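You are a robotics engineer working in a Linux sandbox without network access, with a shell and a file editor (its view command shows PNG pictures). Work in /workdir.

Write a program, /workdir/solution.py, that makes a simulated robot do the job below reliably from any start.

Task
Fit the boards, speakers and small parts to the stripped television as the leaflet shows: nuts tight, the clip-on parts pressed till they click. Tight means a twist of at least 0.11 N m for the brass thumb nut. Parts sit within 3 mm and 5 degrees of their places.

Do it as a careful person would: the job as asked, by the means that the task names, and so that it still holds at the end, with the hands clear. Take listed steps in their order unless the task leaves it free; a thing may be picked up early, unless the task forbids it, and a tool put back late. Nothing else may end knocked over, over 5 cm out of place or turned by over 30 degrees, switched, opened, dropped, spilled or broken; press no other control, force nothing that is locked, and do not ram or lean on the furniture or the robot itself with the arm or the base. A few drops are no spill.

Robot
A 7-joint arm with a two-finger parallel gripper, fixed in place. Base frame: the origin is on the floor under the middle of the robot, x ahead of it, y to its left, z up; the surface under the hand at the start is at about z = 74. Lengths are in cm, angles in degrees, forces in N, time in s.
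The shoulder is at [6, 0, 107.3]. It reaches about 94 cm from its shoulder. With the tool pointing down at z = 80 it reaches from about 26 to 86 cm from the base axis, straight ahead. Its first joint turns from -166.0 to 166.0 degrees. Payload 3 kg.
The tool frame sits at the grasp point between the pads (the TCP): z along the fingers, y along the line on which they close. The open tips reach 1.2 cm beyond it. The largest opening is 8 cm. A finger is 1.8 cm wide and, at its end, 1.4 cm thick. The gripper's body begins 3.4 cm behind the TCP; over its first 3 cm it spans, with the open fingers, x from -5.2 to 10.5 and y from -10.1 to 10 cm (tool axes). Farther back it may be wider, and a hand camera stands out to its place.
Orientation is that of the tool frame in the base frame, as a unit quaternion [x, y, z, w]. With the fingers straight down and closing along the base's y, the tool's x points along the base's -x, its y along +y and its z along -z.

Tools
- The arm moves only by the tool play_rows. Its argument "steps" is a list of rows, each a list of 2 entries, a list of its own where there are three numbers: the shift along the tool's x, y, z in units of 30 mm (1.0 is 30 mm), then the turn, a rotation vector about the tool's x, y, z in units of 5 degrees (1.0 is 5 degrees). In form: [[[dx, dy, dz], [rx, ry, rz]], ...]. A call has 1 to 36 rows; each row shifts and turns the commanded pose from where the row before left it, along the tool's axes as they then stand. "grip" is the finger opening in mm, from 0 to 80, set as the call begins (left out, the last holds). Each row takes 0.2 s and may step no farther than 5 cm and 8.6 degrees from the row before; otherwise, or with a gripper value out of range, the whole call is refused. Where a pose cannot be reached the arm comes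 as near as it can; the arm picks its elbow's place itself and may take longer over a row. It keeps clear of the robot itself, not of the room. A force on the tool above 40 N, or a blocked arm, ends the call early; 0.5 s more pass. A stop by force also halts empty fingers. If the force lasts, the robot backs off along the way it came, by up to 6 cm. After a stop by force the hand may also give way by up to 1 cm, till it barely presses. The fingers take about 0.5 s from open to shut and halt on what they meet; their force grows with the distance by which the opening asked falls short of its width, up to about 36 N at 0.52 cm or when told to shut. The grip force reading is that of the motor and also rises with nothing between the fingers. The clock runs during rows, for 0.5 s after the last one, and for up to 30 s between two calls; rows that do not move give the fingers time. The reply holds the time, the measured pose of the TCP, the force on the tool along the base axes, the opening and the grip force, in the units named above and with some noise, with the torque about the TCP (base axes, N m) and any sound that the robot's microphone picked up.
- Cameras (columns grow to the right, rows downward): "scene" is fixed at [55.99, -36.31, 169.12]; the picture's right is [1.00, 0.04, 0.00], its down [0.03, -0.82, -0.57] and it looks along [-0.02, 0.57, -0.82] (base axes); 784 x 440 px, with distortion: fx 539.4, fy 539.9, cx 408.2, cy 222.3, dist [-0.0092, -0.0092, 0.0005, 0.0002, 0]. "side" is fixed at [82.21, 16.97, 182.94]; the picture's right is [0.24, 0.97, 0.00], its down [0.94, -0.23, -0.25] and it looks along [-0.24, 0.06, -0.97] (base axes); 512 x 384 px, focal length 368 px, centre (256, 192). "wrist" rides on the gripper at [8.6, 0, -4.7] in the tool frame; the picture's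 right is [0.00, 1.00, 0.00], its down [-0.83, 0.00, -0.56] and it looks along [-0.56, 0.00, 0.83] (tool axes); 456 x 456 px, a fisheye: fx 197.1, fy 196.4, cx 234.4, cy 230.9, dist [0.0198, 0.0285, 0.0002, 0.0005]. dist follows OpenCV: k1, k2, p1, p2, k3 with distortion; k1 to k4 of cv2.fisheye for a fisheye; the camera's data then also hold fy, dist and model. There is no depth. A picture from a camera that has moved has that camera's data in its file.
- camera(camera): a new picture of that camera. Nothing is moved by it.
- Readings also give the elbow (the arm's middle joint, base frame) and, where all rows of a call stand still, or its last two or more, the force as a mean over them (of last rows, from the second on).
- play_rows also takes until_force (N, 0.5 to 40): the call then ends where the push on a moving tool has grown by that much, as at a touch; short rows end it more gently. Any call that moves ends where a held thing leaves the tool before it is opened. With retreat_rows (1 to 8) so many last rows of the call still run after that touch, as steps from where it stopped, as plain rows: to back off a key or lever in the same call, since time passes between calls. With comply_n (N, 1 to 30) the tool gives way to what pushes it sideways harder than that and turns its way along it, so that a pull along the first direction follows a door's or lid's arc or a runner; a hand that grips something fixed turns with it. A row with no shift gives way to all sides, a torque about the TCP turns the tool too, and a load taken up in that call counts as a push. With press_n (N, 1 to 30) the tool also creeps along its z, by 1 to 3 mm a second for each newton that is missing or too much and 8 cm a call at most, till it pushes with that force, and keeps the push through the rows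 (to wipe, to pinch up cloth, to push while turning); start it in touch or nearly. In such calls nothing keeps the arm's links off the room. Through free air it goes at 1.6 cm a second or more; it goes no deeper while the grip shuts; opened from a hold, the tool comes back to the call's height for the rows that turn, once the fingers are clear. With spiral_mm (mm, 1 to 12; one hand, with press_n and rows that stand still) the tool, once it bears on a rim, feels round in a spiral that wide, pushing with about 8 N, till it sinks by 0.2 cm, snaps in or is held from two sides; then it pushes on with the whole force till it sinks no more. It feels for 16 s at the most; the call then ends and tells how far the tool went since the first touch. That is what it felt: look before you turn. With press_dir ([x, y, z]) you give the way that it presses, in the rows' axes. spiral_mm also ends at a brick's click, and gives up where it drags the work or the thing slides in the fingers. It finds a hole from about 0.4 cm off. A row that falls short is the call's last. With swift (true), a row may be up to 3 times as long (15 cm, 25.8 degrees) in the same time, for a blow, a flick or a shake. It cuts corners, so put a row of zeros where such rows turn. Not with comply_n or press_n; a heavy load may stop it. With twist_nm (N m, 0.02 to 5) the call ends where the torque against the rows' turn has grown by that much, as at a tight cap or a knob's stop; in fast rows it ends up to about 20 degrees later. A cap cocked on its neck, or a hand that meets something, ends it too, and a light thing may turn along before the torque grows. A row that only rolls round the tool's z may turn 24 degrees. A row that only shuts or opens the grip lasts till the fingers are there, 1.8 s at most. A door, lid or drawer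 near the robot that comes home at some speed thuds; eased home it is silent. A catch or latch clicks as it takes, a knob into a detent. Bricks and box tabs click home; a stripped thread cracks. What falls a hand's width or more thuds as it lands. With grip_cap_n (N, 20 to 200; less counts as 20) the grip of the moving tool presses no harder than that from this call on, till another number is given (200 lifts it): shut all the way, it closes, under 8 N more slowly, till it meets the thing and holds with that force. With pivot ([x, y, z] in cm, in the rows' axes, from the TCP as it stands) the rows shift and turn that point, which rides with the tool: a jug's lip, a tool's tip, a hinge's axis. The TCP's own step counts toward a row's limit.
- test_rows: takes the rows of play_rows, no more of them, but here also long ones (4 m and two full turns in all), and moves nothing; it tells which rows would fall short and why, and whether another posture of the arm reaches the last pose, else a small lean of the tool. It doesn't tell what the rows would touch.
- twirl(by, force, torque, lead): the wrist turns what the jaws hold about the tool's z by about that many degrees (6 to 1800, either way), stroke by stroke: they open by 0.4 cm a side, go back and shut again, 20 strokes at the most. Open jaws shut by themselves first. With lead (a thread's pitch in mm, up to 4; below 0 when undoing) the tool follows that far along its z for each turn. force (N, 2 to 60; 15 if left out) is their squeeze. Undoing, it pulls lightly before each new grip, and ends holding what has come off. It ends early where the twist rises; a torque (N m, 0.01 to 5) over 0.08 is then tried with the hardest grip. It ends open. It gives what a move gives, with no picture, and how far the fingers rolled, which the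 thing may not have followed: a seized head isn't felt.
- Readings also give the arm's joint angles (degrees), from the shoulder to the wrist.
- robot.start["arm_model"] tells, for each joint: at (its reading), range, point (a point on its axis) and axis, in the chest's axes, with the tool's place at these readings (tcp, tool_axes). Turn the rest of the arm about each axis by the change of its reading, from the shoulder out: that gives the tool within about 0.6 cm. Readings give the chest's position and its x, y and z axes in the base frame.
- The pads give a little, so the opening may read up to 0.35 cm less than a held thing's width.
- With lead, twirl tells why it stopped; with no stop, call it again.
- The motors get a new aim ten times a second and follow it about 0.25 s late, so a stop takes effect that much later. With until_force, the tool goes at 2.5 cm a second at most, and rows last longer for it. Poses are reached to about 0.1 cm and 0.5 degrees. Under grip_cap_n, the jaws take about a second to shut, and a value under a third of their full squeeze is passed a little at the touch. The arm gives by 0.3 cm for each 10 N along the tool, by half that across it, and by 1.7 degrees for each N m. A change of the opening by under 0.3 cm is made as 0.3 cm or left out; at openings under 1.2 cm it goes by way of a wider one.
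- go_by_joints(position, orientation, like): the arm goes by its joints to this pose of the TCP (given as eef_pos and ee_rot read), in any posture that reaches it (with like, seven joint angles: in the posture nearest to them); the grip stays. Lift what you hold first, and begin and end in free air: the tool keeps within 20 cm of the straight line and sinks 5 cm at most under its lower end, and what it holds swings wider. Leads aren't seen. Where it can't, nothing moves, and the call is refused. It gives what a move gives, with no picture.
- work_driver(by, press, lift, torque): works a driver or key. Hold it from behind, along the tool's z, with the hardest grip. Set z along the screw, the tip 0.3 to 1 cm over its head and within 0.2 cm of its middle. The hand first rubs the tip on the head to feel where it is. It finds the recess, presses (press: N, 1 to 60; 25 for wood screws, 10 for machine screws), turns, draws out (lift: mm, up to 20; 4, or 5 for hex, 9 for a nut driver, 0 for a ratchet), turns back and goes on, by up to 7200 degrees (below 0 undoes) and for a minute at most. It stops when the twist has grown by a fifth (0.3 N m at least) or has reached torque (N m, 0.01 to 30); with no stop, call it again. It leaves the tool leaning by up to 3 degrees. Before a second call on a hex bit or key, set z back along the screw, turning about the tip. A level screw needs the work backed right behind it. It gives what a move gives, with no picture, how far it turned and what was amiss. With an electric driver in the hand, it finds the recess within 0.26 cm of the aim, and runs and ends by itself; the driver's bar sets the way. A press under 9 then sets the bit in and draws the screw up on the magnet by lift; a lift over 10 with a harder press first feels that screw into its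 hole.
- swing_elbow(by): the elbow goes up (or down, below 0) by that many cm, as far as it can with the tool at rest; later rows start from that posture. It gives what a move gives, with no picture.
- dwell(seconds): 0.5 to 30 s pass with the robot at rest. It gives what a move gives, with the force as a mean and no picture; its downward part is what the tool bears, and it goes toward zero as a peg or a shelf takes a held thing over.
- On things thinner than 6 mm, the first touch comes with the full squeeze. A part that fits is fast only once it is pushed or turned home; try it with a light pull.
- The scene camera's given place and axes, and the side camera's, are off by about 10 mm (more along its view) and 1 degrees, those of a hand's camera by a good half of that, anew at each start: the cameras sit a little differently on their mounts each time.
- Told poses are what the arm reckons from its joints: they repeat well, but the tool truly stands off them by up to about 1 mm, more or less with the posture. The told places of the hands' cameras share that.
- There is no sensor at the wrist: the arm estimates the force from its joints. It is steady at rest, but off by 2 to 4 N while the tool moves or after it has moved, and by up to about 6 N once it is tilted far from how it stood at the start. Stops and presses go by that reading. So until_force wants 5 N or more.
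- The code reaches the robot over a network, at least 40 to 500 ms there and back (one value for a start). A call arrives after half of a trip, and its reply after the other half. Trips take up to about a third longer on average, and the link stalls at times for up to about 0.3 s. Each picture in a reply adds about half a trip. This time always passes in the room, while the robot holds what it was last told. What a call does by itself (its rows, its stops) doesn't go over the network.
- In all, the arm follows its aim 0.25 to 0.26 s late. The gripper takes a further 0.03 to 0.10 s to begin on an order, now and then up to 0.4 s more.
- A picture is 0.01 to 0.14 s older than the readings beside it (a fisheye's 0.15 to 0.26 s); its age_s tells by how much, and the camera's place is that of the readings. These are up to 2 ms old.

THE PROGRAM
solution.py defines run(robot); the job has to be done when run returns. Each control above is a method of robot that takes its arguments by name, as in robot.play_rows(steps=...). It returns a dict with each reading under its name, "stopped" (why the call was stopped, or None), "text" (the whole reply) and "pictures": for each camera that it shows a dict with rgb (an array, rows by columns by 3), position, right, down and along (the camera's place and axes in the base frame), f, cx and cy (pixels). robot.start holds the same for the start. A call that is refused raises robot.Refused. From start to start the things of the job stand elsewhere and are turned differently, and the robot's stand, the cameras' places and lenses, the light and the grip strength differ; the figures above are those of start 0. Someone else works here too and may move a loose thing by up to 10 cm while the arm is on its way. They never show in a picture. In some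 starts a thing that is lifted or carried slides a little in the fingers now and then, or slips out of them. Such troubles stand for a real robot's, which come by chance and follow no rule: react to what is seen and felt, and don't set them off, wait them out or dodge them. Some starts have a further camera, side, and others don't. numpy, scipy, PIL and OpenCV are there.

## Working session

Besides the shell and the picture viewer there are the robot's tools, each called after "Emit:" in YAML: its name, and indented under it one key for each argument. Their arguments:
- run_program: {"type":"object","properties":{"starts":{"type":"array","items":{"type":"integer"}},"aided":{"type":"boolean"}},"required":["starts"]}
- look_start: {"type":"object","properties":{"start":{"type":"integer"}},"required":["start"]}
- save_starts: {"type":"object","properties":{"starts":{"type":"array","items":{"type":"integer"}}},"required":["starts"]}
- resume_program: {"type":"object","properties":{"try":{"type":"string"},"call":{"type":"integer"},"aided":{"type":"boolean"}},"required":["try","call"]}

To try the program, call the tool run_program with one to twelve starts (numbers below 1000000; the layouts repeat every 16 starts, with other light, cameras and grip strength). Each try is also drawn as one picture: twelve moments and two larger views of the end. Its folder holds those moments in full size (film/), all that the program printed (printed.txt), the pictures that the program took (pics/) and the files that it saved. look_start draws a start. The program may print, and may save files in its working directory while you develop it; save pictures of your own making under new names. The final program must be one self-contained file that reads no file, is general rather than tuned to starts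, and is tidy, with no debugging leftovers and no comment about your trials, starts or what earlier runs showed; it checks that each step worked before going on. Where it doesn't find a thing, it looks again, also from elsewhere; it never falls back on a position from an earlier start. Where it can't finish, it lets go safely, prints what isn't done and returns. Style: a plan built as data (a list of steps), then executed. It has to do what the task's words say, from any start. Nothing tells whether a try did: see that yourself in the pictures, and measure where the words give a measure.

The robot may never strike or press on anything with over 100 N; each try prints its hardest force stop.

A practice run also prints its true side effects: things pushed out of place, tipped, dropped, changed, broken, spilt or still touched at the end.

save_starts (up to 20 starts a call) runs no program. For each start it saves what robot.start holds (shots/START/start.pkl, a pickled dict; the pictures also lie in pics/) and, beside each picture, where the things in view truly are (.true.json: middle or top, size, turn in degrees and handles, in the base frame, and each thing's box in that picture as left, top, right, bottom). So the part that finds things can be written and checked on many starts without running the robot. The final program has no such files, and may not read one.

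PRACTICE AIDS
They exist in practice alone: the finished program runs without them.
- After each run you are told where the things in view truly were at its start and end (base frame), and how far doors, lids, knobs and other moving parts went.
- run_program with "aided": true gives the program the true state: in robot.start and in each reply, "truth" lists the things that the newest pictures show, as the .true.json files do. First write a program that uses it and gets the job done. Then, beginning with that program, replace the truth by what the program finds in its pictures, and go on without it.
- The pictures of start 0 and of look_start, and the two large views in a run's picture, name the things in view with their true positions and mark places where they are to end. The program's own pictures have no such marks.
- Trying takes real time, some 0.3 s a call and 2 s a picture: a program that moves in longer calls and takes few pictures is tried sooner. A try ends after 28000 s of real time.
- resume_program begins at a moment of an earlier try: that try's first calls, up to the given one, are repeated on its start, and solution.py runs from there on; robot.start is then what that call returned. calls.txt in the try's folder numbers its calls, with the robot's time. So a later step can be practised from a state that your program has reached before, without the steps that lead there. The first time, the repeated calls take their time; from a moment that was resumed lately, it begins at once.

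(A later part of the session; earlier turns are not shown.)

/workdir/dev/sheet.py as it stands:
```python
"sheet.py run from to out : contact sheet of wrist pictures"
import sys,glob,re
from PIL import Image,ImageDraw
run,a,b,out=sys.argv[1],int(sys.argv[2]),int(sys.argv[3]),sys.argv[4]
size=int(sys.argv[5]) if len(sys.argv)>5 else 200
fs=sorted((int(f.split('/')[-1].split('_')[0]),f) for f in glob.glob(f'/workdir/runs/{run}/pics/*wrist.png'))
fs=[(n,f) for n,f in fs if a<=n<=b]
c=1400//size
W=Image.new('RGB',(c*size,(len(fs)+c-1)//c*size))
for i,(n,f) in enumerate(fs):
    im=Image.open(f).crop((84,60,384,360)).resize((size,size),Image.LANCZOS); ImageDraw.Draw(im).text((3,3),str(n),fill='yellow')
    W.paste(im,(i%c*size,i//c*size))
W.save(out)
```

View /workdir/v/s211.png

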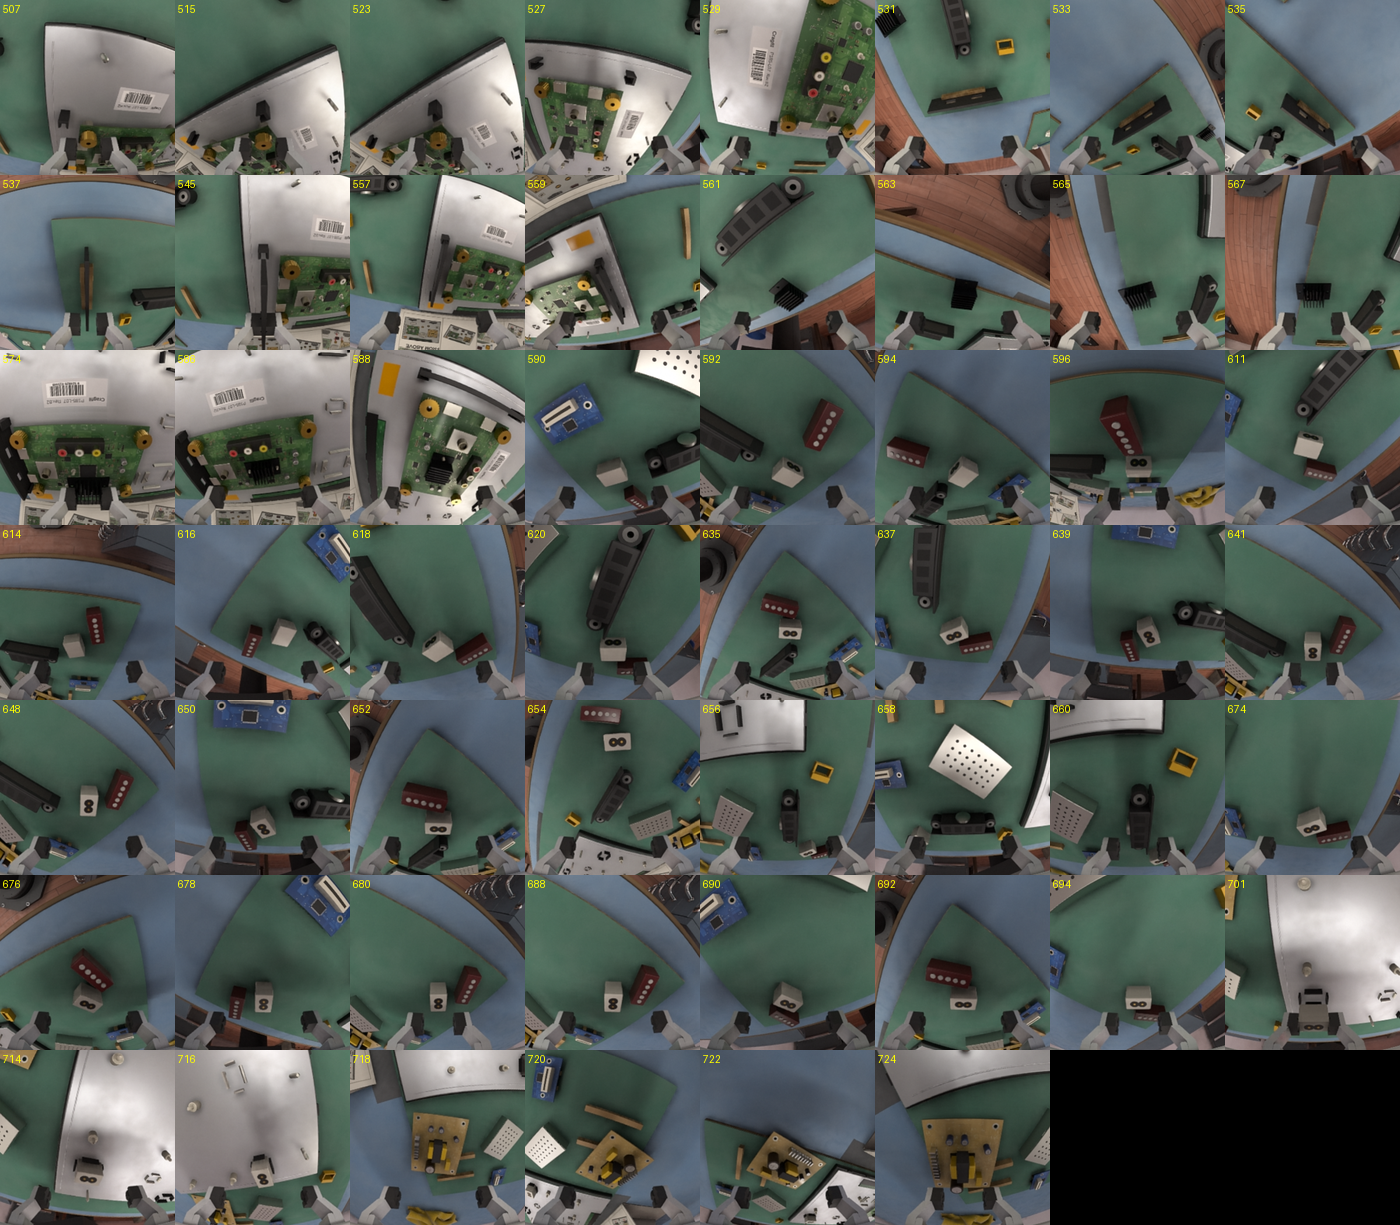

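Emit:
run_program:
  starts: [212,213,214,215,5316,5317,5318,5319,77004,77008,77012,77022]

```text
start 212: the program ran to its end; ended at 3599 s after 1603 calls; force stops 1, the hardest at 45 N; side effects: none; picture: runs/034_start212/film.png
truly, at the start (base frame, cm): nylon spacer middle [27.9, 45.0, 75.4], turned 20.0 degrees; nylon spacer middle [34.4, 33.6, 74.6], turned -39.0 degrees; nylon spacer middle [28.7, 40.5, 74.6], turned -46.0 degrees; nylon spacer middle [40.2, 36.2, 75.4], turned 92.0 degrees; green main board middle [88.4, 28.8, 76.3], turned 36.0 degrees; blue timing board middle [20.6, 74.4, 76.3], turned -45.0 degrees; brass thumb nut middle [41.8, 30.1, 75.5], turned -148.0 degrees; brass thumb nut middle [52.6, 23.2, 75.5], turned -43.0 degrees; brass thumb nut middle [46.9, 22.0, 74.7], turned -98.0 degrees; brass thumb nut middle [42.7, 24.9, 74.7], turned -61.0 degrees; black heat sink middle [68.2, 22.1, 75.6], turned 43.0 degrees; brown supply board middle [32.2, 77.4, 77.1], turned 56.0 degrees; tin shield middle [27.7, 66.6, 75.8], turned -45.0 degrees; small speaker middle [11.6, 69.7, 76.0], turned 127.0 degrees; small speaker middle [54.6, 13.8, 75.5], turned 133.0 degrees; white mains inlet middle [17.9, 69.6, 75.7], turned 134.0 degrees
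truly, at the end (base frame, cm): green main board middle [59.4, 42.3, 78.6], turned -45.0 degrees; blue timing board middle [53.6, 53.4, 77.3], turned -45.0 degrees; brass thumb nut middle [66.4, 40.8, 78.4], turned 5.0 degrees; brass thumb nut middle [58.0, 49.3, 78.4], turned 68.0 degrees; brass thumb nut middle [60.8, 35.1, 78.4], turned 0.0 degrees; brass thumb nut middle [52.3, 43.6, 78.4], turned 54.0 degrees; black heat sink middle [59.4, 43.4, 78.7], turned -45.0 degrees; brown supply board middle [43.9, 58.9, 78.7], turned -45.0 degrees; tin shield middle [53.6, 53.4, 77.4], turned -45.0 degrees; small speaker middle [35.5, 49.6, 77.6], turned -45.0 degrees; small speaker middle [52.5, 32.5, 77.6], turned -45.0 degrees; white mains inlet middle [35.4, 56.5, 77.5], turned 135.0 degrees; red key block middle [43.8, 40.8, 77.4], turned -45.0 degrees; yellow cable saddle middle [42.3, 49.2, 77.4], turned -45.0 degrees; yellow cable saddle middle [48.1, 45.8, 77.4], turned 134.0 degrees; black socket plate middle [65.4, 36.1, 78.1], turned -45.0 degrees
Mishap: the fingers met something on their way to the main board.
Mishap: the fingers met something on their way to the mains inlet.
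Mishap: the fingers met something on their way to the mains inlet.
Mishap: the fingers met something on their way to the mains inlet.
Mishap: the fingers met something on their way to the mains inlet.
Mishap: the fingers met something on their way to the mains inlet.
Mishap: the fingers met something on their way to the mains inlet.
Mishap: the fingers met something on their way to the mains inlet.
Mishap: the fingers did not shut on the speaker as meant.
Mishap: the cable saddle has slid down between the fingers.
All parts are fitted.

start 213: the program ran to its end; ended at 2461 s after 926 calls; force stops 0; side effects: none; picture: runs/034_start213/film.png
truly, at the start (base frame, cm): nylon spacer middle [26.9, 35.0, 74.6], turned -123.0 degrees; nylon spacer middle [23.2, 37.2, 74.6], turned 134.0 degrees; nylon spacer middle [40.0, 23.9, 75.4], turned -113.0 degrees; nylon spacer middle [25.7, 43.3, 75.4], turned 75.0 degrees; green main board middle [85.6, 14.1, 76.4], turned -67.0 degrees; blue timing board middle [20.6, 67.3, 76.3], turned -45.0 degrees; brass thumb nut middle [39.2, 30.2, 75.5], turned -177.0 degrees; brass thumb nut middle [31.7, 30.2, 74.7], turned -112.0 degrees; brass thumb nut middle [52.0, 14.4, 75.5], turned -2.0 degrees; brass thumb nut middle [36.7, 27.5, 75.5], turned -159.0 degrees; black heat sink middle [69.4, 22.8, 75.6], turned 50.0 degrees; brown supply board middle [27.2, 77.5, 76.4], turned -3.0 degrees; tin shield middle [32.7, 62.3, 75.8], turned -170.0 degrees; small speaker middle [22.0, 55.2, 76.0], turned -45.0 degrees; small speaker middle [60.5, 4.3, 76.0], turned -120.0 degrees; white mains inlet middle [19.2, 63.3, 75.7], turned 133.0 degrees
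truly, at the end (base frame, cm): green main board middle [59.3, 34.9, 78.6], turned -45.0 degrees; blue timing board middle [53.6, 46.2, 77.3], turned -45.0 degrees; brass thumb nut middle [58.0, 42.1, 78.4], turned -70.0 degrees; brass thumb nut middle [60.7, 27.9, 78.4], turned -14.0 degrees; brass thumb nut middle [66.4, 33.5, 78.4], turned 133.0 degrees; brass thumb nut middle [52.3, 36.4, 78.4], turned -45.0 degrees; black heat sink middle [59.3, 36.1, 78.7], turned 135.0 degrees; brown supply board middle [43.9, 51.8, 78.7], turned -46.0 degrees; tin shield middle [53.6, 46.2, 77.4], turned 135.0 degrees; small speaker middle [35.6, 42.5, 77.6], turned -46.0 degrees; small speaker middle [52.4, 25.3, 77.6], turned -46.0 degrees; white mains inlet middle [35.5, 49.4, 77.5], turned 134.0 degrees; red key block middle [43.8, 33.7, 77.4], turned 134.0 degrees; yellow cable saddle middle [42.3, 42.0, 77.4], turned -45.0 degrees; yellow cable saddle middle [48.1, 38.7, 77.4], turned -45.0 degrees; black socket plate middle [65.4, 28.8, 78.1], turned -45.0 degrees
All parts are fitted.

start 214: the program ran to its end; ended at 1182 s after 411 calls; force stops 0; side effects: none; picture: runs/034_start214/film.png
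truly, at the start (base frame, cm): nylon spacer middle [45.6, 30.2, 75.4], turned 137.0 degrees; nylon spacer middle [31.3, 46.5, 75.4], turned 160.0 degrees; nylon spacer middle [42.2, 26.1, 74.6], turned -17.0 degrees; nylon spacer middle [32.9, 42.9, 75.4], turned -148.0 degrees; green main board middle [85.1, 34.9, 76.2], turned 19.0 degrees; blue timing board middle [20.6, 74.4, 76.3], turned -45.0 degrees; brass thumb nut middle [47.7, 26.1, 75.5], turned 126.0 degrees; brass thumb nut middle [37.1, 31.6, 74.7], turned 130.0 degrees; brass thumb nut middle [33.4, 35.6, 74.7], turned 15.0 degrees; brass thumb nut middle [51.0, 20.4, 75.5], turned 91.0 degrees; black heat sink middle [73.6, 18.2, 75.6], turned 1.0 degrees; brown supply board middle [31.3, 77.9, 77.1], turned -45.0 degrees; tin shield middle [27.0, 69.3, 75.8], turned 141.0 degrees; small speaker middle [22.0, 62.3, 76.0], turned -45.0 degrees; small speaker middle [63.2, 10.6, 76.0], turned -33.0 degrees; white mains inlet middle [15.7, 72.1, 75.7], turned -49.0 degrees
truly, at the end (base frame, cm): nylon spacer middle [52.2, 43.6, 77.0], turned 138.0 degrees; nylon spacer middle [66.3, 40.9, 77.0], turned 159.0 degrees; nylon spacer middle [60.7, 35.1, 77.0], turned 26.0 degrees; nylon spacer middle [57.8, 49.4, 77.0], turned -153.0 degrees; green main board middle [93.8, 38.6, 75.0], turned 16.0 degrees; blue timing board middle [20.6, 74.4, 76.3], turned -45.0 degrees; brass thumb nut middle [47.7, 26.1, 75.5], turned 126.0 degrees; brass thumb nut middle [37.1, 31.6, 74.7], turned 130.0 degrees; brass thumb nut middle [33.4, 35.6, 74.7], turned 15.0 degrees; brass thumb nut middle [51.0, 20.4, 75.5], turned 91.0 degrees; black heat sink middle [73.6, 18.2, 75.6], turned 1.0 degrees; brown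 supply board middle [31.3, 77.9, 77.1], turned -45.0 degrees; tin shield middle [27.0, 69.3, 75.8], turned 141.0 degrees; small speaker middle [22.0, 62.3, 76.0], turned -45.0 degrees; small speaker middle [63.2, 10.6, 76.0], turned -33.0 degrees; white mains inlet middle [15.7, 72.1, 75.7], turned -49.0 degrees
Mishap: the main board is no longer where it was.
Mishap: there is no way to take the main board.
Mishap: there is no way to take the main board.
Mishap: there is no way to take the main board.
Mishap: there is no way to take the main board.
Mishap: there is no way to take the main board.
Mishap: there is no way to take the main board.
Mishap: there is no way to take the main board.
Stopped: there is no way to take the main board. Not fitted: main board, thumb nut, thumb nut, thumb nut, thumb nut, socket plate, heat sink, mains inlet, supply board, timing board, tin shield, speaker, speaker, cable saddle, cable saddle, key block.

start 215: the program ran to its end; ended at 2241 s after 900 calls; force stops 0; side effects: none; picture: runs/034_start215/film.png
truly, at the start (base frame, cm): nylon spacer middle [33.1, 28.8, 75.4], turned -163.0 degrees; nylon spacer middle [29.9, 23.3, 74.6], turned 142.0 degrees; nylon spacer middle [20.2, 33.0, 74.6], turned 127.0 degrees; nylon spacer middle [24.6, 29.6, 74.6], turned -123.0 degrees; green main board middle [78.4, 25.6, 76.3], turned -17.0 degrees; blue timing board middle [13.6, 67.3, 76.3], turned -45.0 degrees; brass thumb nut middle [36.8, 17.1, 74.7], turned -27.0 degrees; brass thumb nut middle [18.1, 38.6, 75.5], turned -95.0 degrees; brass thumb nut middle [29.1, 29.8, 75.5], turned -34.0 degrees; brass thumb nut middle [35.7, 22.4, 75.5], turned 146.0 degrees; black heat sink middle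 [62.9, 23.3, 75.6], turned -20.0 degrees; brown supply board middle [29.2, 67.2, 76.7], turned 31.0 degrees; tin shield middle [18.5, 77.0, 75.8], turned -40.0 degrees; small speaker middle [18.3, 58.8, 76.0], turned -63.0 degrees; small speaker middle [50.6, 7.6, 76.0], turned 125.0 degrees; white mains inlet middle [16.8, 70.6, 75.7], turned -129.0 degrees
truly, at the end (base frame, cm): nylon spacer middle [45.1, 36.7, 77.0], turned -161.0 degrees; nylon spacer middle [53.5, 28.2, 77.0], turned -68.0 degrees; green main board middle [52.1, 35.3, 78.6], turned -45.0 degrees; blue timing board middle [46.4, 46.4, 77.3], turned -45.0 degrees; brass thumb nut middle [45.1, 36.7, 78.4], turned 90.0 degrees; brass thumb nut middle [53.5, 28.1, 78.4], turned -61.0 degrees; brass thumb nut middle [50.8, 42.3, 78.4], turned 30.0 degrees; brass thumb nut middle [59.2, 33.7, 78.4], turned -100.0 degrees; black heat sink middle [52.1, 36.4, 78.7], turned -46.0 degrees; brown supply board middle [36.7, 52.0, 78.7], turned -45.0 degrees; tin shield middle [46.4, 46.4, 77.4], turned -45.0 degrees; small speaker middle [28.3, 42.6, 77.6], turned -45.0 degrees; small speaker middle [45.2, 25.5, 77.6], turned -45.0 degrees; white mains inlet middle [28.2, 49.5, 77.5], turned -45.0 degrees; red key block middle [36.6, 33.9, 77.4], turned -45.0 degrees; yellow cable saddle middle [35.1, 42.2, 77.4], turned -45.0 degrees
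All parts are fitted.

start 5316: the program ran to its end; ended at 2543 s after 1066 calls; force stops 0; side effects: none; picture: runs/034_start5316/film.png
truly, at the start (base frame, cm): nylon spacer middle [27.9, 45.0, 75.4], turned 20.0 degrees; nylon spacer middle [34.4, 33.6, 74.6], turned -39.0 degrees; nylon spacer middle [28.7, 40.5, 74.6], turned -46.0 degrees; nylon spacer middle [40.2, 36.2, 75.4], turned 92.0 degrees; green main board middle [88.4, 28.8, 76.3], turned 36.0 degrees; blue timing board middle [20.6, 74.4, 76.3], turned -45.0 degrees; brass thumb nut middle [41.8, 30.1, 75.5], turned -148.0 degrees; brass thumb nut middle [52.6, 23.2, 75.5], turned -43.0 degrees; brass thumb nut middle [46.9, 22.0, 74.7], turned -98.0 degrees; brass thumb nut middle [42.7, 24.9, 74.7], turned -61.0 degrees; black heat sink middle [68.2, 22.1, 75.6], turned 43.0 degrees; brown supply board middle [32.2, 77.4, 77.1], turned 56.0 degrees; tin shield middle [27.7, 66.6, 75.8], turned -45.0 degrees; small speaker middle [11.6, 69.7, 76.0], turned 127.0 degrees; small speaker middle [54.6, 13.8, 75.5], turned 133.0 degrees; white mains inlet middle [17.9, 69.6, 75.7], turned 134.0 degrees
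truly, at the end (base frame, cm): green main board middle [59.5, 42.3, 78.6], turned -45.0 degrees; blue timing board middle [53.7, 53.4, 77.3], turned -45.0 degrees; brass thumb nut middle [58.1, 49.3, 78.4], turned -40.0 degrees; brass thumb nut middle [66.5, 40.8, 78.4], turned 72.0 degrees; brass thumb nut middle [60.9, 35.2, 78.4], turned -113.0 degrees; brass thumb nut middle [52.4, 43.7, 78.4], turned 57.0 degrees; black heat sink middle [59.5, 43.5, 78.7], turned 135.0 degrees; brown supply board middle [43.9, 59.0, 78.7], turned -45.0 degrees; tin shield middle [53.7, 53.4, 77.4], turned -45.0 degrees; small speaker middle [35.6, 49.6, 77.6], turned -45.0 degrees; small speaker middle [52.6, 32.6, 77.6], turned -45.0 degrees; white mains inlet middle [35.5, 56.5, 77.5], turned -44.0 degrees; red key block middle [43.9, 40.9, 77.4], turned -45.0 degrees; yellow cable saddle middle [48.2, 45.9, 77.4], turned -46.0 degrees; yellow cable saddle middle [42.4, 49.2, 77.4], turned 134.0 degrees; black socket plate middle [65.5, 36.2, 78.1], turned -45.0 degrees
Mishap: the fingers met something on their way to the main board.
Mishap: the fingers met something on their way to the main board.
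All parts are fitted.

start 5317: the program ran to its end; ended at 2736 s after 922 calls; force stops 0; side effects: none; picture: runs/034_start5317/film.png
truly, at the start (base frame, cm): nylon spacer middle [26.9, 35.0, 74.6], turned -123.0 degrees; nylon spacer middle [23.2, 37.2, 74.6], turned 134.0 degrees; nylon spacer middle [40.0, 23.9, 75.4], turned -113.0 degrees; nylon spacer middle [25.7, 43.3, 75.4], turned 75.0 degrees; green main board middle [85.6, 14.1, 76.4], turned -67.0 degrees; blue timing board middle [20.6, 67.3, 76.3], turned -45.0 degrees; brass thumb nut middle [39.2, 30.2, 75.5], turned -177.0 degrees; brass thumb nut middle [31.7, 30.2, 74.7], turned -112.0 degrees; brass thumb nut middle [52.0, 14.4, 75.5], turned -2.0 degrees; brass thumb nut middle [36.7, 27.5, 75.5], turned -159.0 degrees; black heat sink middle [69.4, 22.8, 75.6], turned 50.0 degrees; brown supply board middle [27.2, 77.5, 76.4], turned -3.0 degrees; tin shield middle [32.7, 62.3, 75.8], turned -170.0 degrees; small speaker middle [22.0, 55.2, 76.0], turned -45.0 degrees; small speaker middle [60.5, 4.3, 76.0], turned -120.0 degrees; white mains inlet middle [19.2, 63.3, 75.7], turned 133.0 degrees
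truly, at the end (base frame, cm): green main board middle [58.8, 34.4, 78.6], turned -46.0 degrees; blue timing board middle [53.2, 45.7, 77.3], turned -46.0 degrees; brass thumb nut middle [57.5, 41.5, 78.4], turned 155.0 degrees; brass thumb nut middle [60.0, 27.3, 78.4], turned -13.0 degrees; brass thumb nut middle [65.8, 32.8, 78.4], turned -43.0 degrees; brass thumb nut middle [51.7, 35.9, 78.4], turned -47.0 degrees; black heat sink middle [58.8, 35.5, 78.7], turned 134.0 degrees; brown supply board middle [43.6, 51.4, 78.7], turned -46.0 degrees; tin shield middle [53.2, 45.7, 77.4], turned 134.0 degrees; small speaker middle [35.1, 42.2, 77.6], turned -46.0 degrees; small speaker middle [51.7, 24.8, 77.6], turned -46.0 degrees; white mains inlet middle [35.1, 49.1, 77.5], turned -46.0 degrees; red key block middle [43.2, 33.3, 77.4], turned 134.0 degrees; yellow cable saddle middle [41.8, 41.7, 77.4], turned -46.0 degrees; yellow cable saddle middle [47.6, 38.2, 77.4], turned -46.0 degrees; black socket plate middle [64.7, 28.2, 78.1], turned -46.0 degrees
All parts are fitted.

start 5318: the program ran to its end; ended at 2404 s after 952 calls; force stops 0; side effects: none; picture: runs/034_start5318/film.png
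truly, at the start (base frame, cm): nylon spacer middle [45.6, 30.2, 75.4], turned 137.0 degrees; nylon spacer middle [31.3, 46.5, 75.4], turned 160.0 degrees; nylon spacer middle [42.2, 26.1, 74.6], turned -17.0 degrees; nylon spacer middle [32.9, 42.9, 75.4], turned -148.0 degrees; green main board middle [85.1, 34.9, 76.2], turned 19.0 degrees; blue timing board middle [20.6, 74.4, 76.3], turned -45.0 degrees; brass thumb nut middle [47.7, 26.1, 75.5], turned 126.0 degrees; brass thumb nut middle [37.1, 31.6, 74.7], turned 130.0 degrees; brass thumb nut middle [33.4, 35.6, 74.7], turned 15.0 degrees; brass thumb nut middle [51.0, 20.4, 75.5], turned 91.0 degrees; black heat sink middle [73.6, 18.2, 75.6], turned 1.0 degrees; brown supply board middle [31.3, 77.9, 77.1], turned -45.0 degrees; tin shield middle [27.0, 69.3, 75.8], turned 141.0 degrees; small speaker middle [22.0, 62.3, 76.0], turned -45.0 degrees; small speaker middle [63.2, 10.6, 76.0], turned -33.0 degrees; white mains inlet middle [15.7, 72.1, 75.7], turned -49.0 degrees
truly, at the end (base frame, cm): green main board middle [59.1, 42.0, 78.6], turned -46.0 degrees; blue timing board middle [53.4, 53.2, 77.3], turned -45.0 degrees; brass thumb nut middle [52.0, 43.4, 78.4], turned -68.0 degrees; brass thumb nut middle [66.1, 40.5, 78.4], turned -123.0 degrees; brass thumb nut middle [57.7, 49.0, 78.4], turned 141.0 degrees; brass thumb nut middle [60.4, 34.9, 78.4], turned -166.0 degrees; black heat sink middle [59.1, 43.2, 78.7], turned -46.0 degrees; brown supply board middle [43.7, 58.8, 78.7], turned -46.0 degrees; tin shield middle [53.4, 53.2, 77.4], turned 134.0 degrees; small speaker middle [35.3, 49.5, 77.6], turned -46.0 degrees; small speaker middle [52.1, 32.3, 77.6], turned -46.0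 degrees; white mains inlet middle [35.3, 56.4, 77.5], turned -45.0 degrees; red key block middle [43.5, 40.7, 77.4], turned -46.0 degrees; yellow cable saddle middle [47.9, 45.7, 77.4], turned 135.0 degrees; yellow cable saddle middle [42.0, 49.1, 77.4], turned -46.0 degrees; black socket plate middle [65.1, 35.8, 78.1], turned -46.0 degrees
All parts are fitted.

start 5319: the program ran to its end; ended at 2439 s after 928 calls; force stops 0; side effects: none; picture: runs/034_start5319/film.png
truly, at the start (base frame, cm): nylon spacer middle [33.1, 28.8, 75.4], turned -163.0 degrees; nylon spacer middle [29.9, 23.3, 74.6], turned 142.0 degrees; nylon spacer middle [20.2, 33.0, 74.6], turned 127.0 degrees; nylon spacer middle [24.6, 29.6, 74.6], turned -123.0 degrees; green main board middle [78.4, 25.6, 76.3], turned -17.0 degrees; blue timing board middle [13.6, 67.3, 76.3], turned -45.0 degrees; brass thumb nut middle [36.8, 17.1, 74.7], turned -27.0 degrees; brass thumb nut middle [18.1, 38.6, 75.5], turned -95.0 degrees; brass thumb nut middle [29.1, 29.8, 75.5], turned -34.0 degrees; brass thumb nut middle [35.7, 22.4, 75.5], turned 146.0 degrees; black heat sink middle [62.9, 23.3, 75.6], turned -20.0 degrees; brown supply board middle [29.2, 67.2, 76.7], turned 31.0 degrees; tin shield middle [18.5, 77.0, 75.8], turned -40.0 degrees; small speaker middle [18.3, 58.8, 76.0], turned -63.0 degrees; small speaker middle [50.6, 7.6, 76.0], turned 125.0 degrees; white mains inlet middle [16.8, 70.6, 75.7], turned -129.0 degrees
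truly, at the end (base frame, cm): green main board middle [52.1, 34.8, 78.6], turned -46.0 degrees; blue timing board middle [46.4, 46.1, 77.3], turned -46.0 degrees; brass thumb nut middle [45.1, 36.3, 78.4], turned 91.0 degrees; brass thumb nut middle [53.5, 27.7, 78.4], turned 41.0 degrees; brass thumb nut middle [59.2, 33.4, 78.4], turned 133.0 degrees; brass thumb nut middle [50.8, 41.9, 78.4], turned -2.0 degrees; black heat sink middle [52.1, 35.9, 78.7], turned -46.0 degrees; brown supply board middle [36.7, 51.7, 78.7], turned -46.0 degrees; tin shield middle [46.4, 46.1, 77.4], turned -46.0 degrees; small speaker middle [28.4, 42.3, 77.6], turned -45.0 degrees; small speaker middle [45.2, 25.2, 77.6], turned -45.0 degrees; white mains inlet middle [28.3, 49.3, 77.5], turned -45.0 degrees; red key block middle [36.6, 33.6, 77.4], turned -46.0 degrees; yellow cable saddle middle [35.1, 41.9, 77.4], turned -46.0 degrees; yellow cable saddle middle [40.9, 38.5, 77.4], turned 134.0 degrees; black socket plate middle [58.1, 28.7, 78.1], turned -46.0 degrees
All parts are fitted.

start 77004: the program ran to its end; ended at 2353 s after 947 calls; force stops 0; side effects: none; picture: runs/034_start77004/film.png
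truly, at the start (base frame, cm): nylon spacer middle [28.0, 26.2, 74.6], turned 40.0 degrees; nylon spacer middle [35.3, 26.8, 75.4], turned 90.0 degrees; nylon spacer middle [32.6, 25.0, 75.4], turned 46.0 degrees; nylon spacer middle [45.8, 8.2, 74.6], turned -97.0 degrees; green main board middle [80.8, 17.2, 76.8], turned 101.0 degrees; blue timing board middle [20.6, 60.2, 76.3], turned -45.0 degrees; brass thumb nut middle [29.3, 34.8, 75.5], turned -62.0 degrees; brass thumb nut middle [34.8, 18.3, 74.7], turned 98.0 degrees; brass thumb nut middle [38.2, 20.8, 75.5], turned 112.0 degrees; brass thumb nut middle [52.5, 8.6, 75.5], turned -45.0 degrees; black heat sink middle [54.5, 3.7, 75.6], turned 16.0 degrees; brown supply board middle [32.7, 66.3, 77.1], turned 174.0 degrees; tin shield middle [27.7, 52.5, 75.8], turned -45.0 degrees; small speaker middle [22.0, 48.1, 76.0], turned -45.0 degrees; small speaker middle [79.2, -7.1, 75.2], turned -162.0 degrees; white mains inlet middle [14.9, 53.2, 75.7], turned 9.0 degrees
truly, at the end (base frame, cm): green main board middle [59.4, 28.1, 78.6], turned -45.0 degrees; blue timing board middle [53.6, 39.3, 77.3], turned -45.0 degrees; brass thumb nut middle [58.0, 35.2, 78.4], turned 44.0 degrees; brass thumb nut middle [52.3, 29.5, 78.4], turned -160.0 degrees; brass thumb nut middle [66.4, 26.6, 78.4], turned -149.0 degrees; brass thumb nut middle [60.7, 21.0, 78.4], turned 136.0 degrees; black heat sink middle [59.4, 29.2, 78.7], turned -45.0 degrees; brown supply board middle [43.9, 44.8, 78.7], turned -45.0 degrees; tin shield middle [53.6, 39.3, 77.4], turned -45.0 degrees; small speaker middle [35.6, 35.5, 77.6], turned -45.0 degrees; small speaker middle [52.4, 18.4, 77.6], turned -45.0 degrees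; white mains inlet middle [35.5, 42.4, 77.5], turned -45.0 degrees; red key block middle [43.8, 26.7, 77.4], turned -45.0 degrees; yellow cable saddle middle [42.3, 35.1, 77.4], turned -45.0 degrees; yellow cable saddle middle [48.1, 31.7, 77.4], turned -45.0 degrees; black socket plate middle [65.4, 22.0, 78.1], turned -45.0 degrees
Mishap: the fingers met something on their way to the main board.
Mishap: the arm did not get where it was sent (stopped in row 14: the held thing left the tool; the commanded pose is now the measured one).
Mishap: the tin shield has slid down between the fingers.
All parts are fitted.

start 77008: the program ran to its end; ended at 2393 s after 917 calls; force stops 0; side effects: none; picture: runs/034_start77008/film.png
truly, at the start (base frame, cm): nylon spacer middle [36.7, 24.8, 74.6], turned 81.0 degrees; nylon spacer middle [33.1, 31.8, 75.4], turned -127.0 degrees; nylon spacer middle [41.6, 22.8, 75.4], turned -68.0 degrees; nylon spacer middle [32.1, 34.9, 75.4], turned 172.0 degrees; green main board middle [85.7, 17.1, 76.8], turned -87.0 degrees; blue timing board middle [27.7, 60.2, 76.3], turned -45.0 degrees; brass thumb nut middle [37.1, 33.1, 75.5], turned -71.0 degrees; brass thumb nut middle [46.8, 22.2, 75.5], turned 22.0 degrees; brass thumb nut middle [51.2, 10.2, 74.7], turned 68.0 degrees; brass thumb nut middle [51.6, 18.5, 75.5], turned 4.0 degrees; black heat sink middle [84.3, -5.6, 75.3], turned 11.0 degrees; brown supply board middle [37.5, 67.2, 77.1], turned -32.0 degrees; tin shield middle [37.5, 51.0, 75.8], turned 32.0 degrees; small speaker middle [29.1, 48.1, 76.0], turned -45.0 degrees; small speaker middle [59.5, -0.8, 75.3], turned 144.0 degrees; white mains inlet middle [23.3, 57.8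, 75.7], turned 179.0 degrees
truly, at the end (base frame, cm): green main board middle [66.3, 28.0, 78.6], turned -45.0 degrees; blue timing board middle [60.5, 39.2, 77.3], turned -45.0 degrees; brass thumb nut middle [67.6, 21.0, 78.4], turned 115.0 degrees; brass thumb nut middle [64.9, 35.1, 78.4], turned -5.0 degrees; brass thumb nut middle [59.2, 29.5, 78.4], turned 171.0 degrees; brass thumb nut middle [73.3, 26.6, 78.4], turned -40.0 degrees; black heat sink middle [66.3, 29.2, 78.7], turned 135.0 degrees; brown supply board middle [50.8, 44.8, 78.7], turned -45.0 degrees; tin shield middle [60.5, 39.3, 77.4], turned -46.0 degrees; small speaker middle [42.5, 35.5, 77.6], turned -45.0 degrees; small speaker middle [59.3, 18.4, 77.6], turned -45.0 degrees; white mains inlet middle [42.4, 42.4, 77.5], turned -45.0 degrees; red key block middle [50.7, 26.7, 77.4], turned 134.0 degrees; yellow cable saddle middle [49.2, 35.1, 77.4], turned -45.0 degrees; yellow cable saddle middle [55.0, 31.7, 77.4], turned -45.0 degrees; black socket plate middle [72.3, 21.9, 78.1], turned -45.0 degrees
All parts are fitted.

start 77012: the program ran to its end; ended at 2383 s after 945 calls; force stops 0; side effects: none; picture: runs/034_start77012/film.png
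truly, at the start (base frame, cm): nylon spacer middle [27.9, 45.0, 75.4], turned 20.0 degrees; nylon spacer middle [34.4, 33.6, 74.6], turned -39.0 degrees; nylon spacer middle [28.7, 40.5, 74.6], turned -46.0 degrees; nylon spacer middle [40.2, 36.2, 75.4], turned 92.0 degrees; green main board middle [88.4, 28.8, 76.3], turned 36.0 degrees; blue timing board middle [20.6, 74.4, 76.3], turned -45.0 degrees; brass thumb nut middle [41.8, 30.1, 75.5], turned -148.0 degrees; brass thumb nut middle [52.6, 23.2, 75.5], turned -43.0 degrees; brass thumb nut middle [46.9, 22.0, 74.7], turned -98.0 degrees; brass thumb nut middle [42.7, 24.9, 74.7], turned -61.0 degrees; black heat sink middle [68.2, 22.1, 75.6], turned 43.0 degrees; brown supply board middle [32.2, 77.4, 77.1], turned 56.0 degrees; tin shield middle [27.7, 66.6, 75.8], turned -45.0 degrees; small speaker middle [11.6, 69.7, 76.0], turned 127.0 degrees; small speaker middle [54.6, 13.8, 75.5], turned 133.0 degrees; white mains inlet middle [17.9, 69.6, 75.7], turned 134.0 degrees
truly, at the end (base frame, cm): green main board middle [59.2, 42.3, 78.6], turned -45.0 degrees; blue timing board middle [53.6, 53.5, 77.3], turned -45.0 degrees; brass thumb nut middle [66.4, 40.9, 78.4], turned -89.0 degrees; brass thumb nut middle [57.9, 49.4, 78.4], turned 54.0 degrees; brass thumb nut middle [60.7, 35.2, 78.4], turned -134.0 degrees; brass thumb nut middle [52.2, 43.8, 78.4], turned 51.0 degrees; black heat sink middle [59.2, 43.5, 78.7], turned -45.0 degrees; brown supply board middle [43.8, 59.1, 78.7], turned -45.0 degrees; tin shield middle [53.6, 53.5, 77.4], turned -45.0 degrees; small speaker middle [35.5, 49.7, 77.6], turned -45.0 degrees; small speaker middle [52.4, 32.7, 77.6], turned -45.0 degrees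; white mains inlet middle [35.4, 56.6, 77.5], turned 135.0 degrees; red key block middle [43.7, 41.0, 77.4], turned -45.0 degrees; yellow cable saddle middle [48.1, 46.0, 77.4], turned -45.0 degrees; yellow cable saddle middle [42.2, 49.3, 77.4], turned -45.0 degrees; black socket plate middle [65.3, 36.2, 78.1], turned -45.0 degrees
All parts are fitted.

start 77022: the program ran to its end; ended at 2400 s after 959 calls; force stops 0; side effects: none; picture: runs/034_start77022/film.png
truly, at the start (base frame, cm): nylon spacer middle [26.4, 41.9, 74.6], turned 50.0 degrees; nylon spacer middle [31.0, 44.1, 75.4], turned 0.0 degrees; nylon spacer middle [41.6, 28.9, 75.4], turned -99.0 degrees; nylon spacer middle [34.5, 33.6, 74.6], turned 129.0 degrees; green main board middle [88.2, 16.7, 76.0], turned -125.0 degrees; blue timing board middle [24.2, 70.9, 76.3], turned -45.0 degrees; brass thumb nut middle [26.7, 39.4, 74.7], turned 22.0 degrees; brass thumb nut middle [48.4, 22.5, 75.5], turned 147.0 degrees; brass thumb nut middle [43.6, 25.5, 74.7], turned 149.0 degrees; brass thumb nut middle [51.4, 24.4, 75.5], turned 36.0 degrees; black heat sink middle [62.7, 17.9, 75.6], turned 114.0 degrees; brown supply board middle [34.8, 74.4, 77.1], turned -45.0 degrees; tin shield middle [31.3, 63.1, 75.8], turned -45.0 degrees; small speaker middle [25.5, 58.8, 76.0], turned -45.0 degrees; small speaker middle [69.6, 13.6, 76.0], turned 64.0 degrees; white mains inlet middle [28.6, 80.1, 75.7], turned 55.0 degrees
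truly, at the end (base frame, cm): nylon spacer middle [55.6, 40.1, 77.0], turned 50.0 degrees; green main board middle [62.7, 38.5, 78.6], turned -45.0 degrees; blue timing board middle [57.0, 49.8, 77.3], turned -45.0 degrees; brass thumb nut middle [64.0, 31.4, 78.4], turned -133.0 degrees; brass thumb nut middle [69.8, 37.0, 78.4], turned 145.0 degrees; brass thumb nut middle [55.7, 40.0, 78.4], turned -90.0 degrees; brass thumb nut middle [61.4, 45.6, 78.4], turned 18.0 degrees; black heat sink middle [62.8, 39.7, 78.7], turned 135.0 degrees; brown supply board middle [47.3, 55.4, 78.7], turned -46.0 degrees; tin shield middle [57.0, 49.8, 77.4], turned -46.0 degrees; small speaker middle [39.0, 46.1, 77.6], turned -46.0 degrees; small speaker middle [55.7, 28.9, 77.6], turned -46.0 degrees; white mains inlet middle [38.9, 53.0, 77.5], turned -46.0 degrees; red key block middle [47.1, 37.3, 77.4], turned 134.0 degrees; yellow cable saddle middle [45.7, 45.7, 77.4], turned -46.0 degrees; yellow cable saddle middle [51.5, 42.3, 77.4], turned -46.0 degrees
Mishap: the arm did not get where it was sent (stopped in row 8: the held thing left the tool; the commanded pose is now the measured one).
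Mishap: the arm did not get where it was sent (stopped in row 5: the held thing left the tool; the commanded pose is now the measured one).
All parts are fitted.
```

```bash
cd /workdir; cp solution.py dev/final_v1.py; mkdir -p dev/bak2; cp dev/m*.py dev/bak2/; ls runs/034_start214/pics | sed 's/_.*//' | sort -n | uniq | tr '\n' ' '; python dev/sheet.py 034_start214 240 420 v/s214.png 175
```

```text
000 001 002 005 007 010 012 015 017 020 022 025 027 030 038 040 043 046 049 051 054 056 059 062 064 067 069 072 074 077 079 082 084 087 089 091 094 096 098 101 103 105 108 110 113 116 118 120 123 125 127 130 137 150 152 154 157 159 161 169 181 183 186 188 190 193 200 211 213 215 217 220 222 229 240 242 244 246 249 251 254 256 258 262 264 266 270 272 274 278 280 282 286 288 290 292 294 296 298 300 302 304 307 309 311 313 315 317 319 321 324 326 328 330 332 334 336 338 340 344 346 348 350 352 354 356 358 360 362 364 366 369 371 373 375 377 379 381 383 385 387 389 392 394 396 398 401 404 406 408 410 412 414 416 418 420 422 424 426 428 430 433 435 437 439 441 443 445 447 449 451 453 455 459 
```

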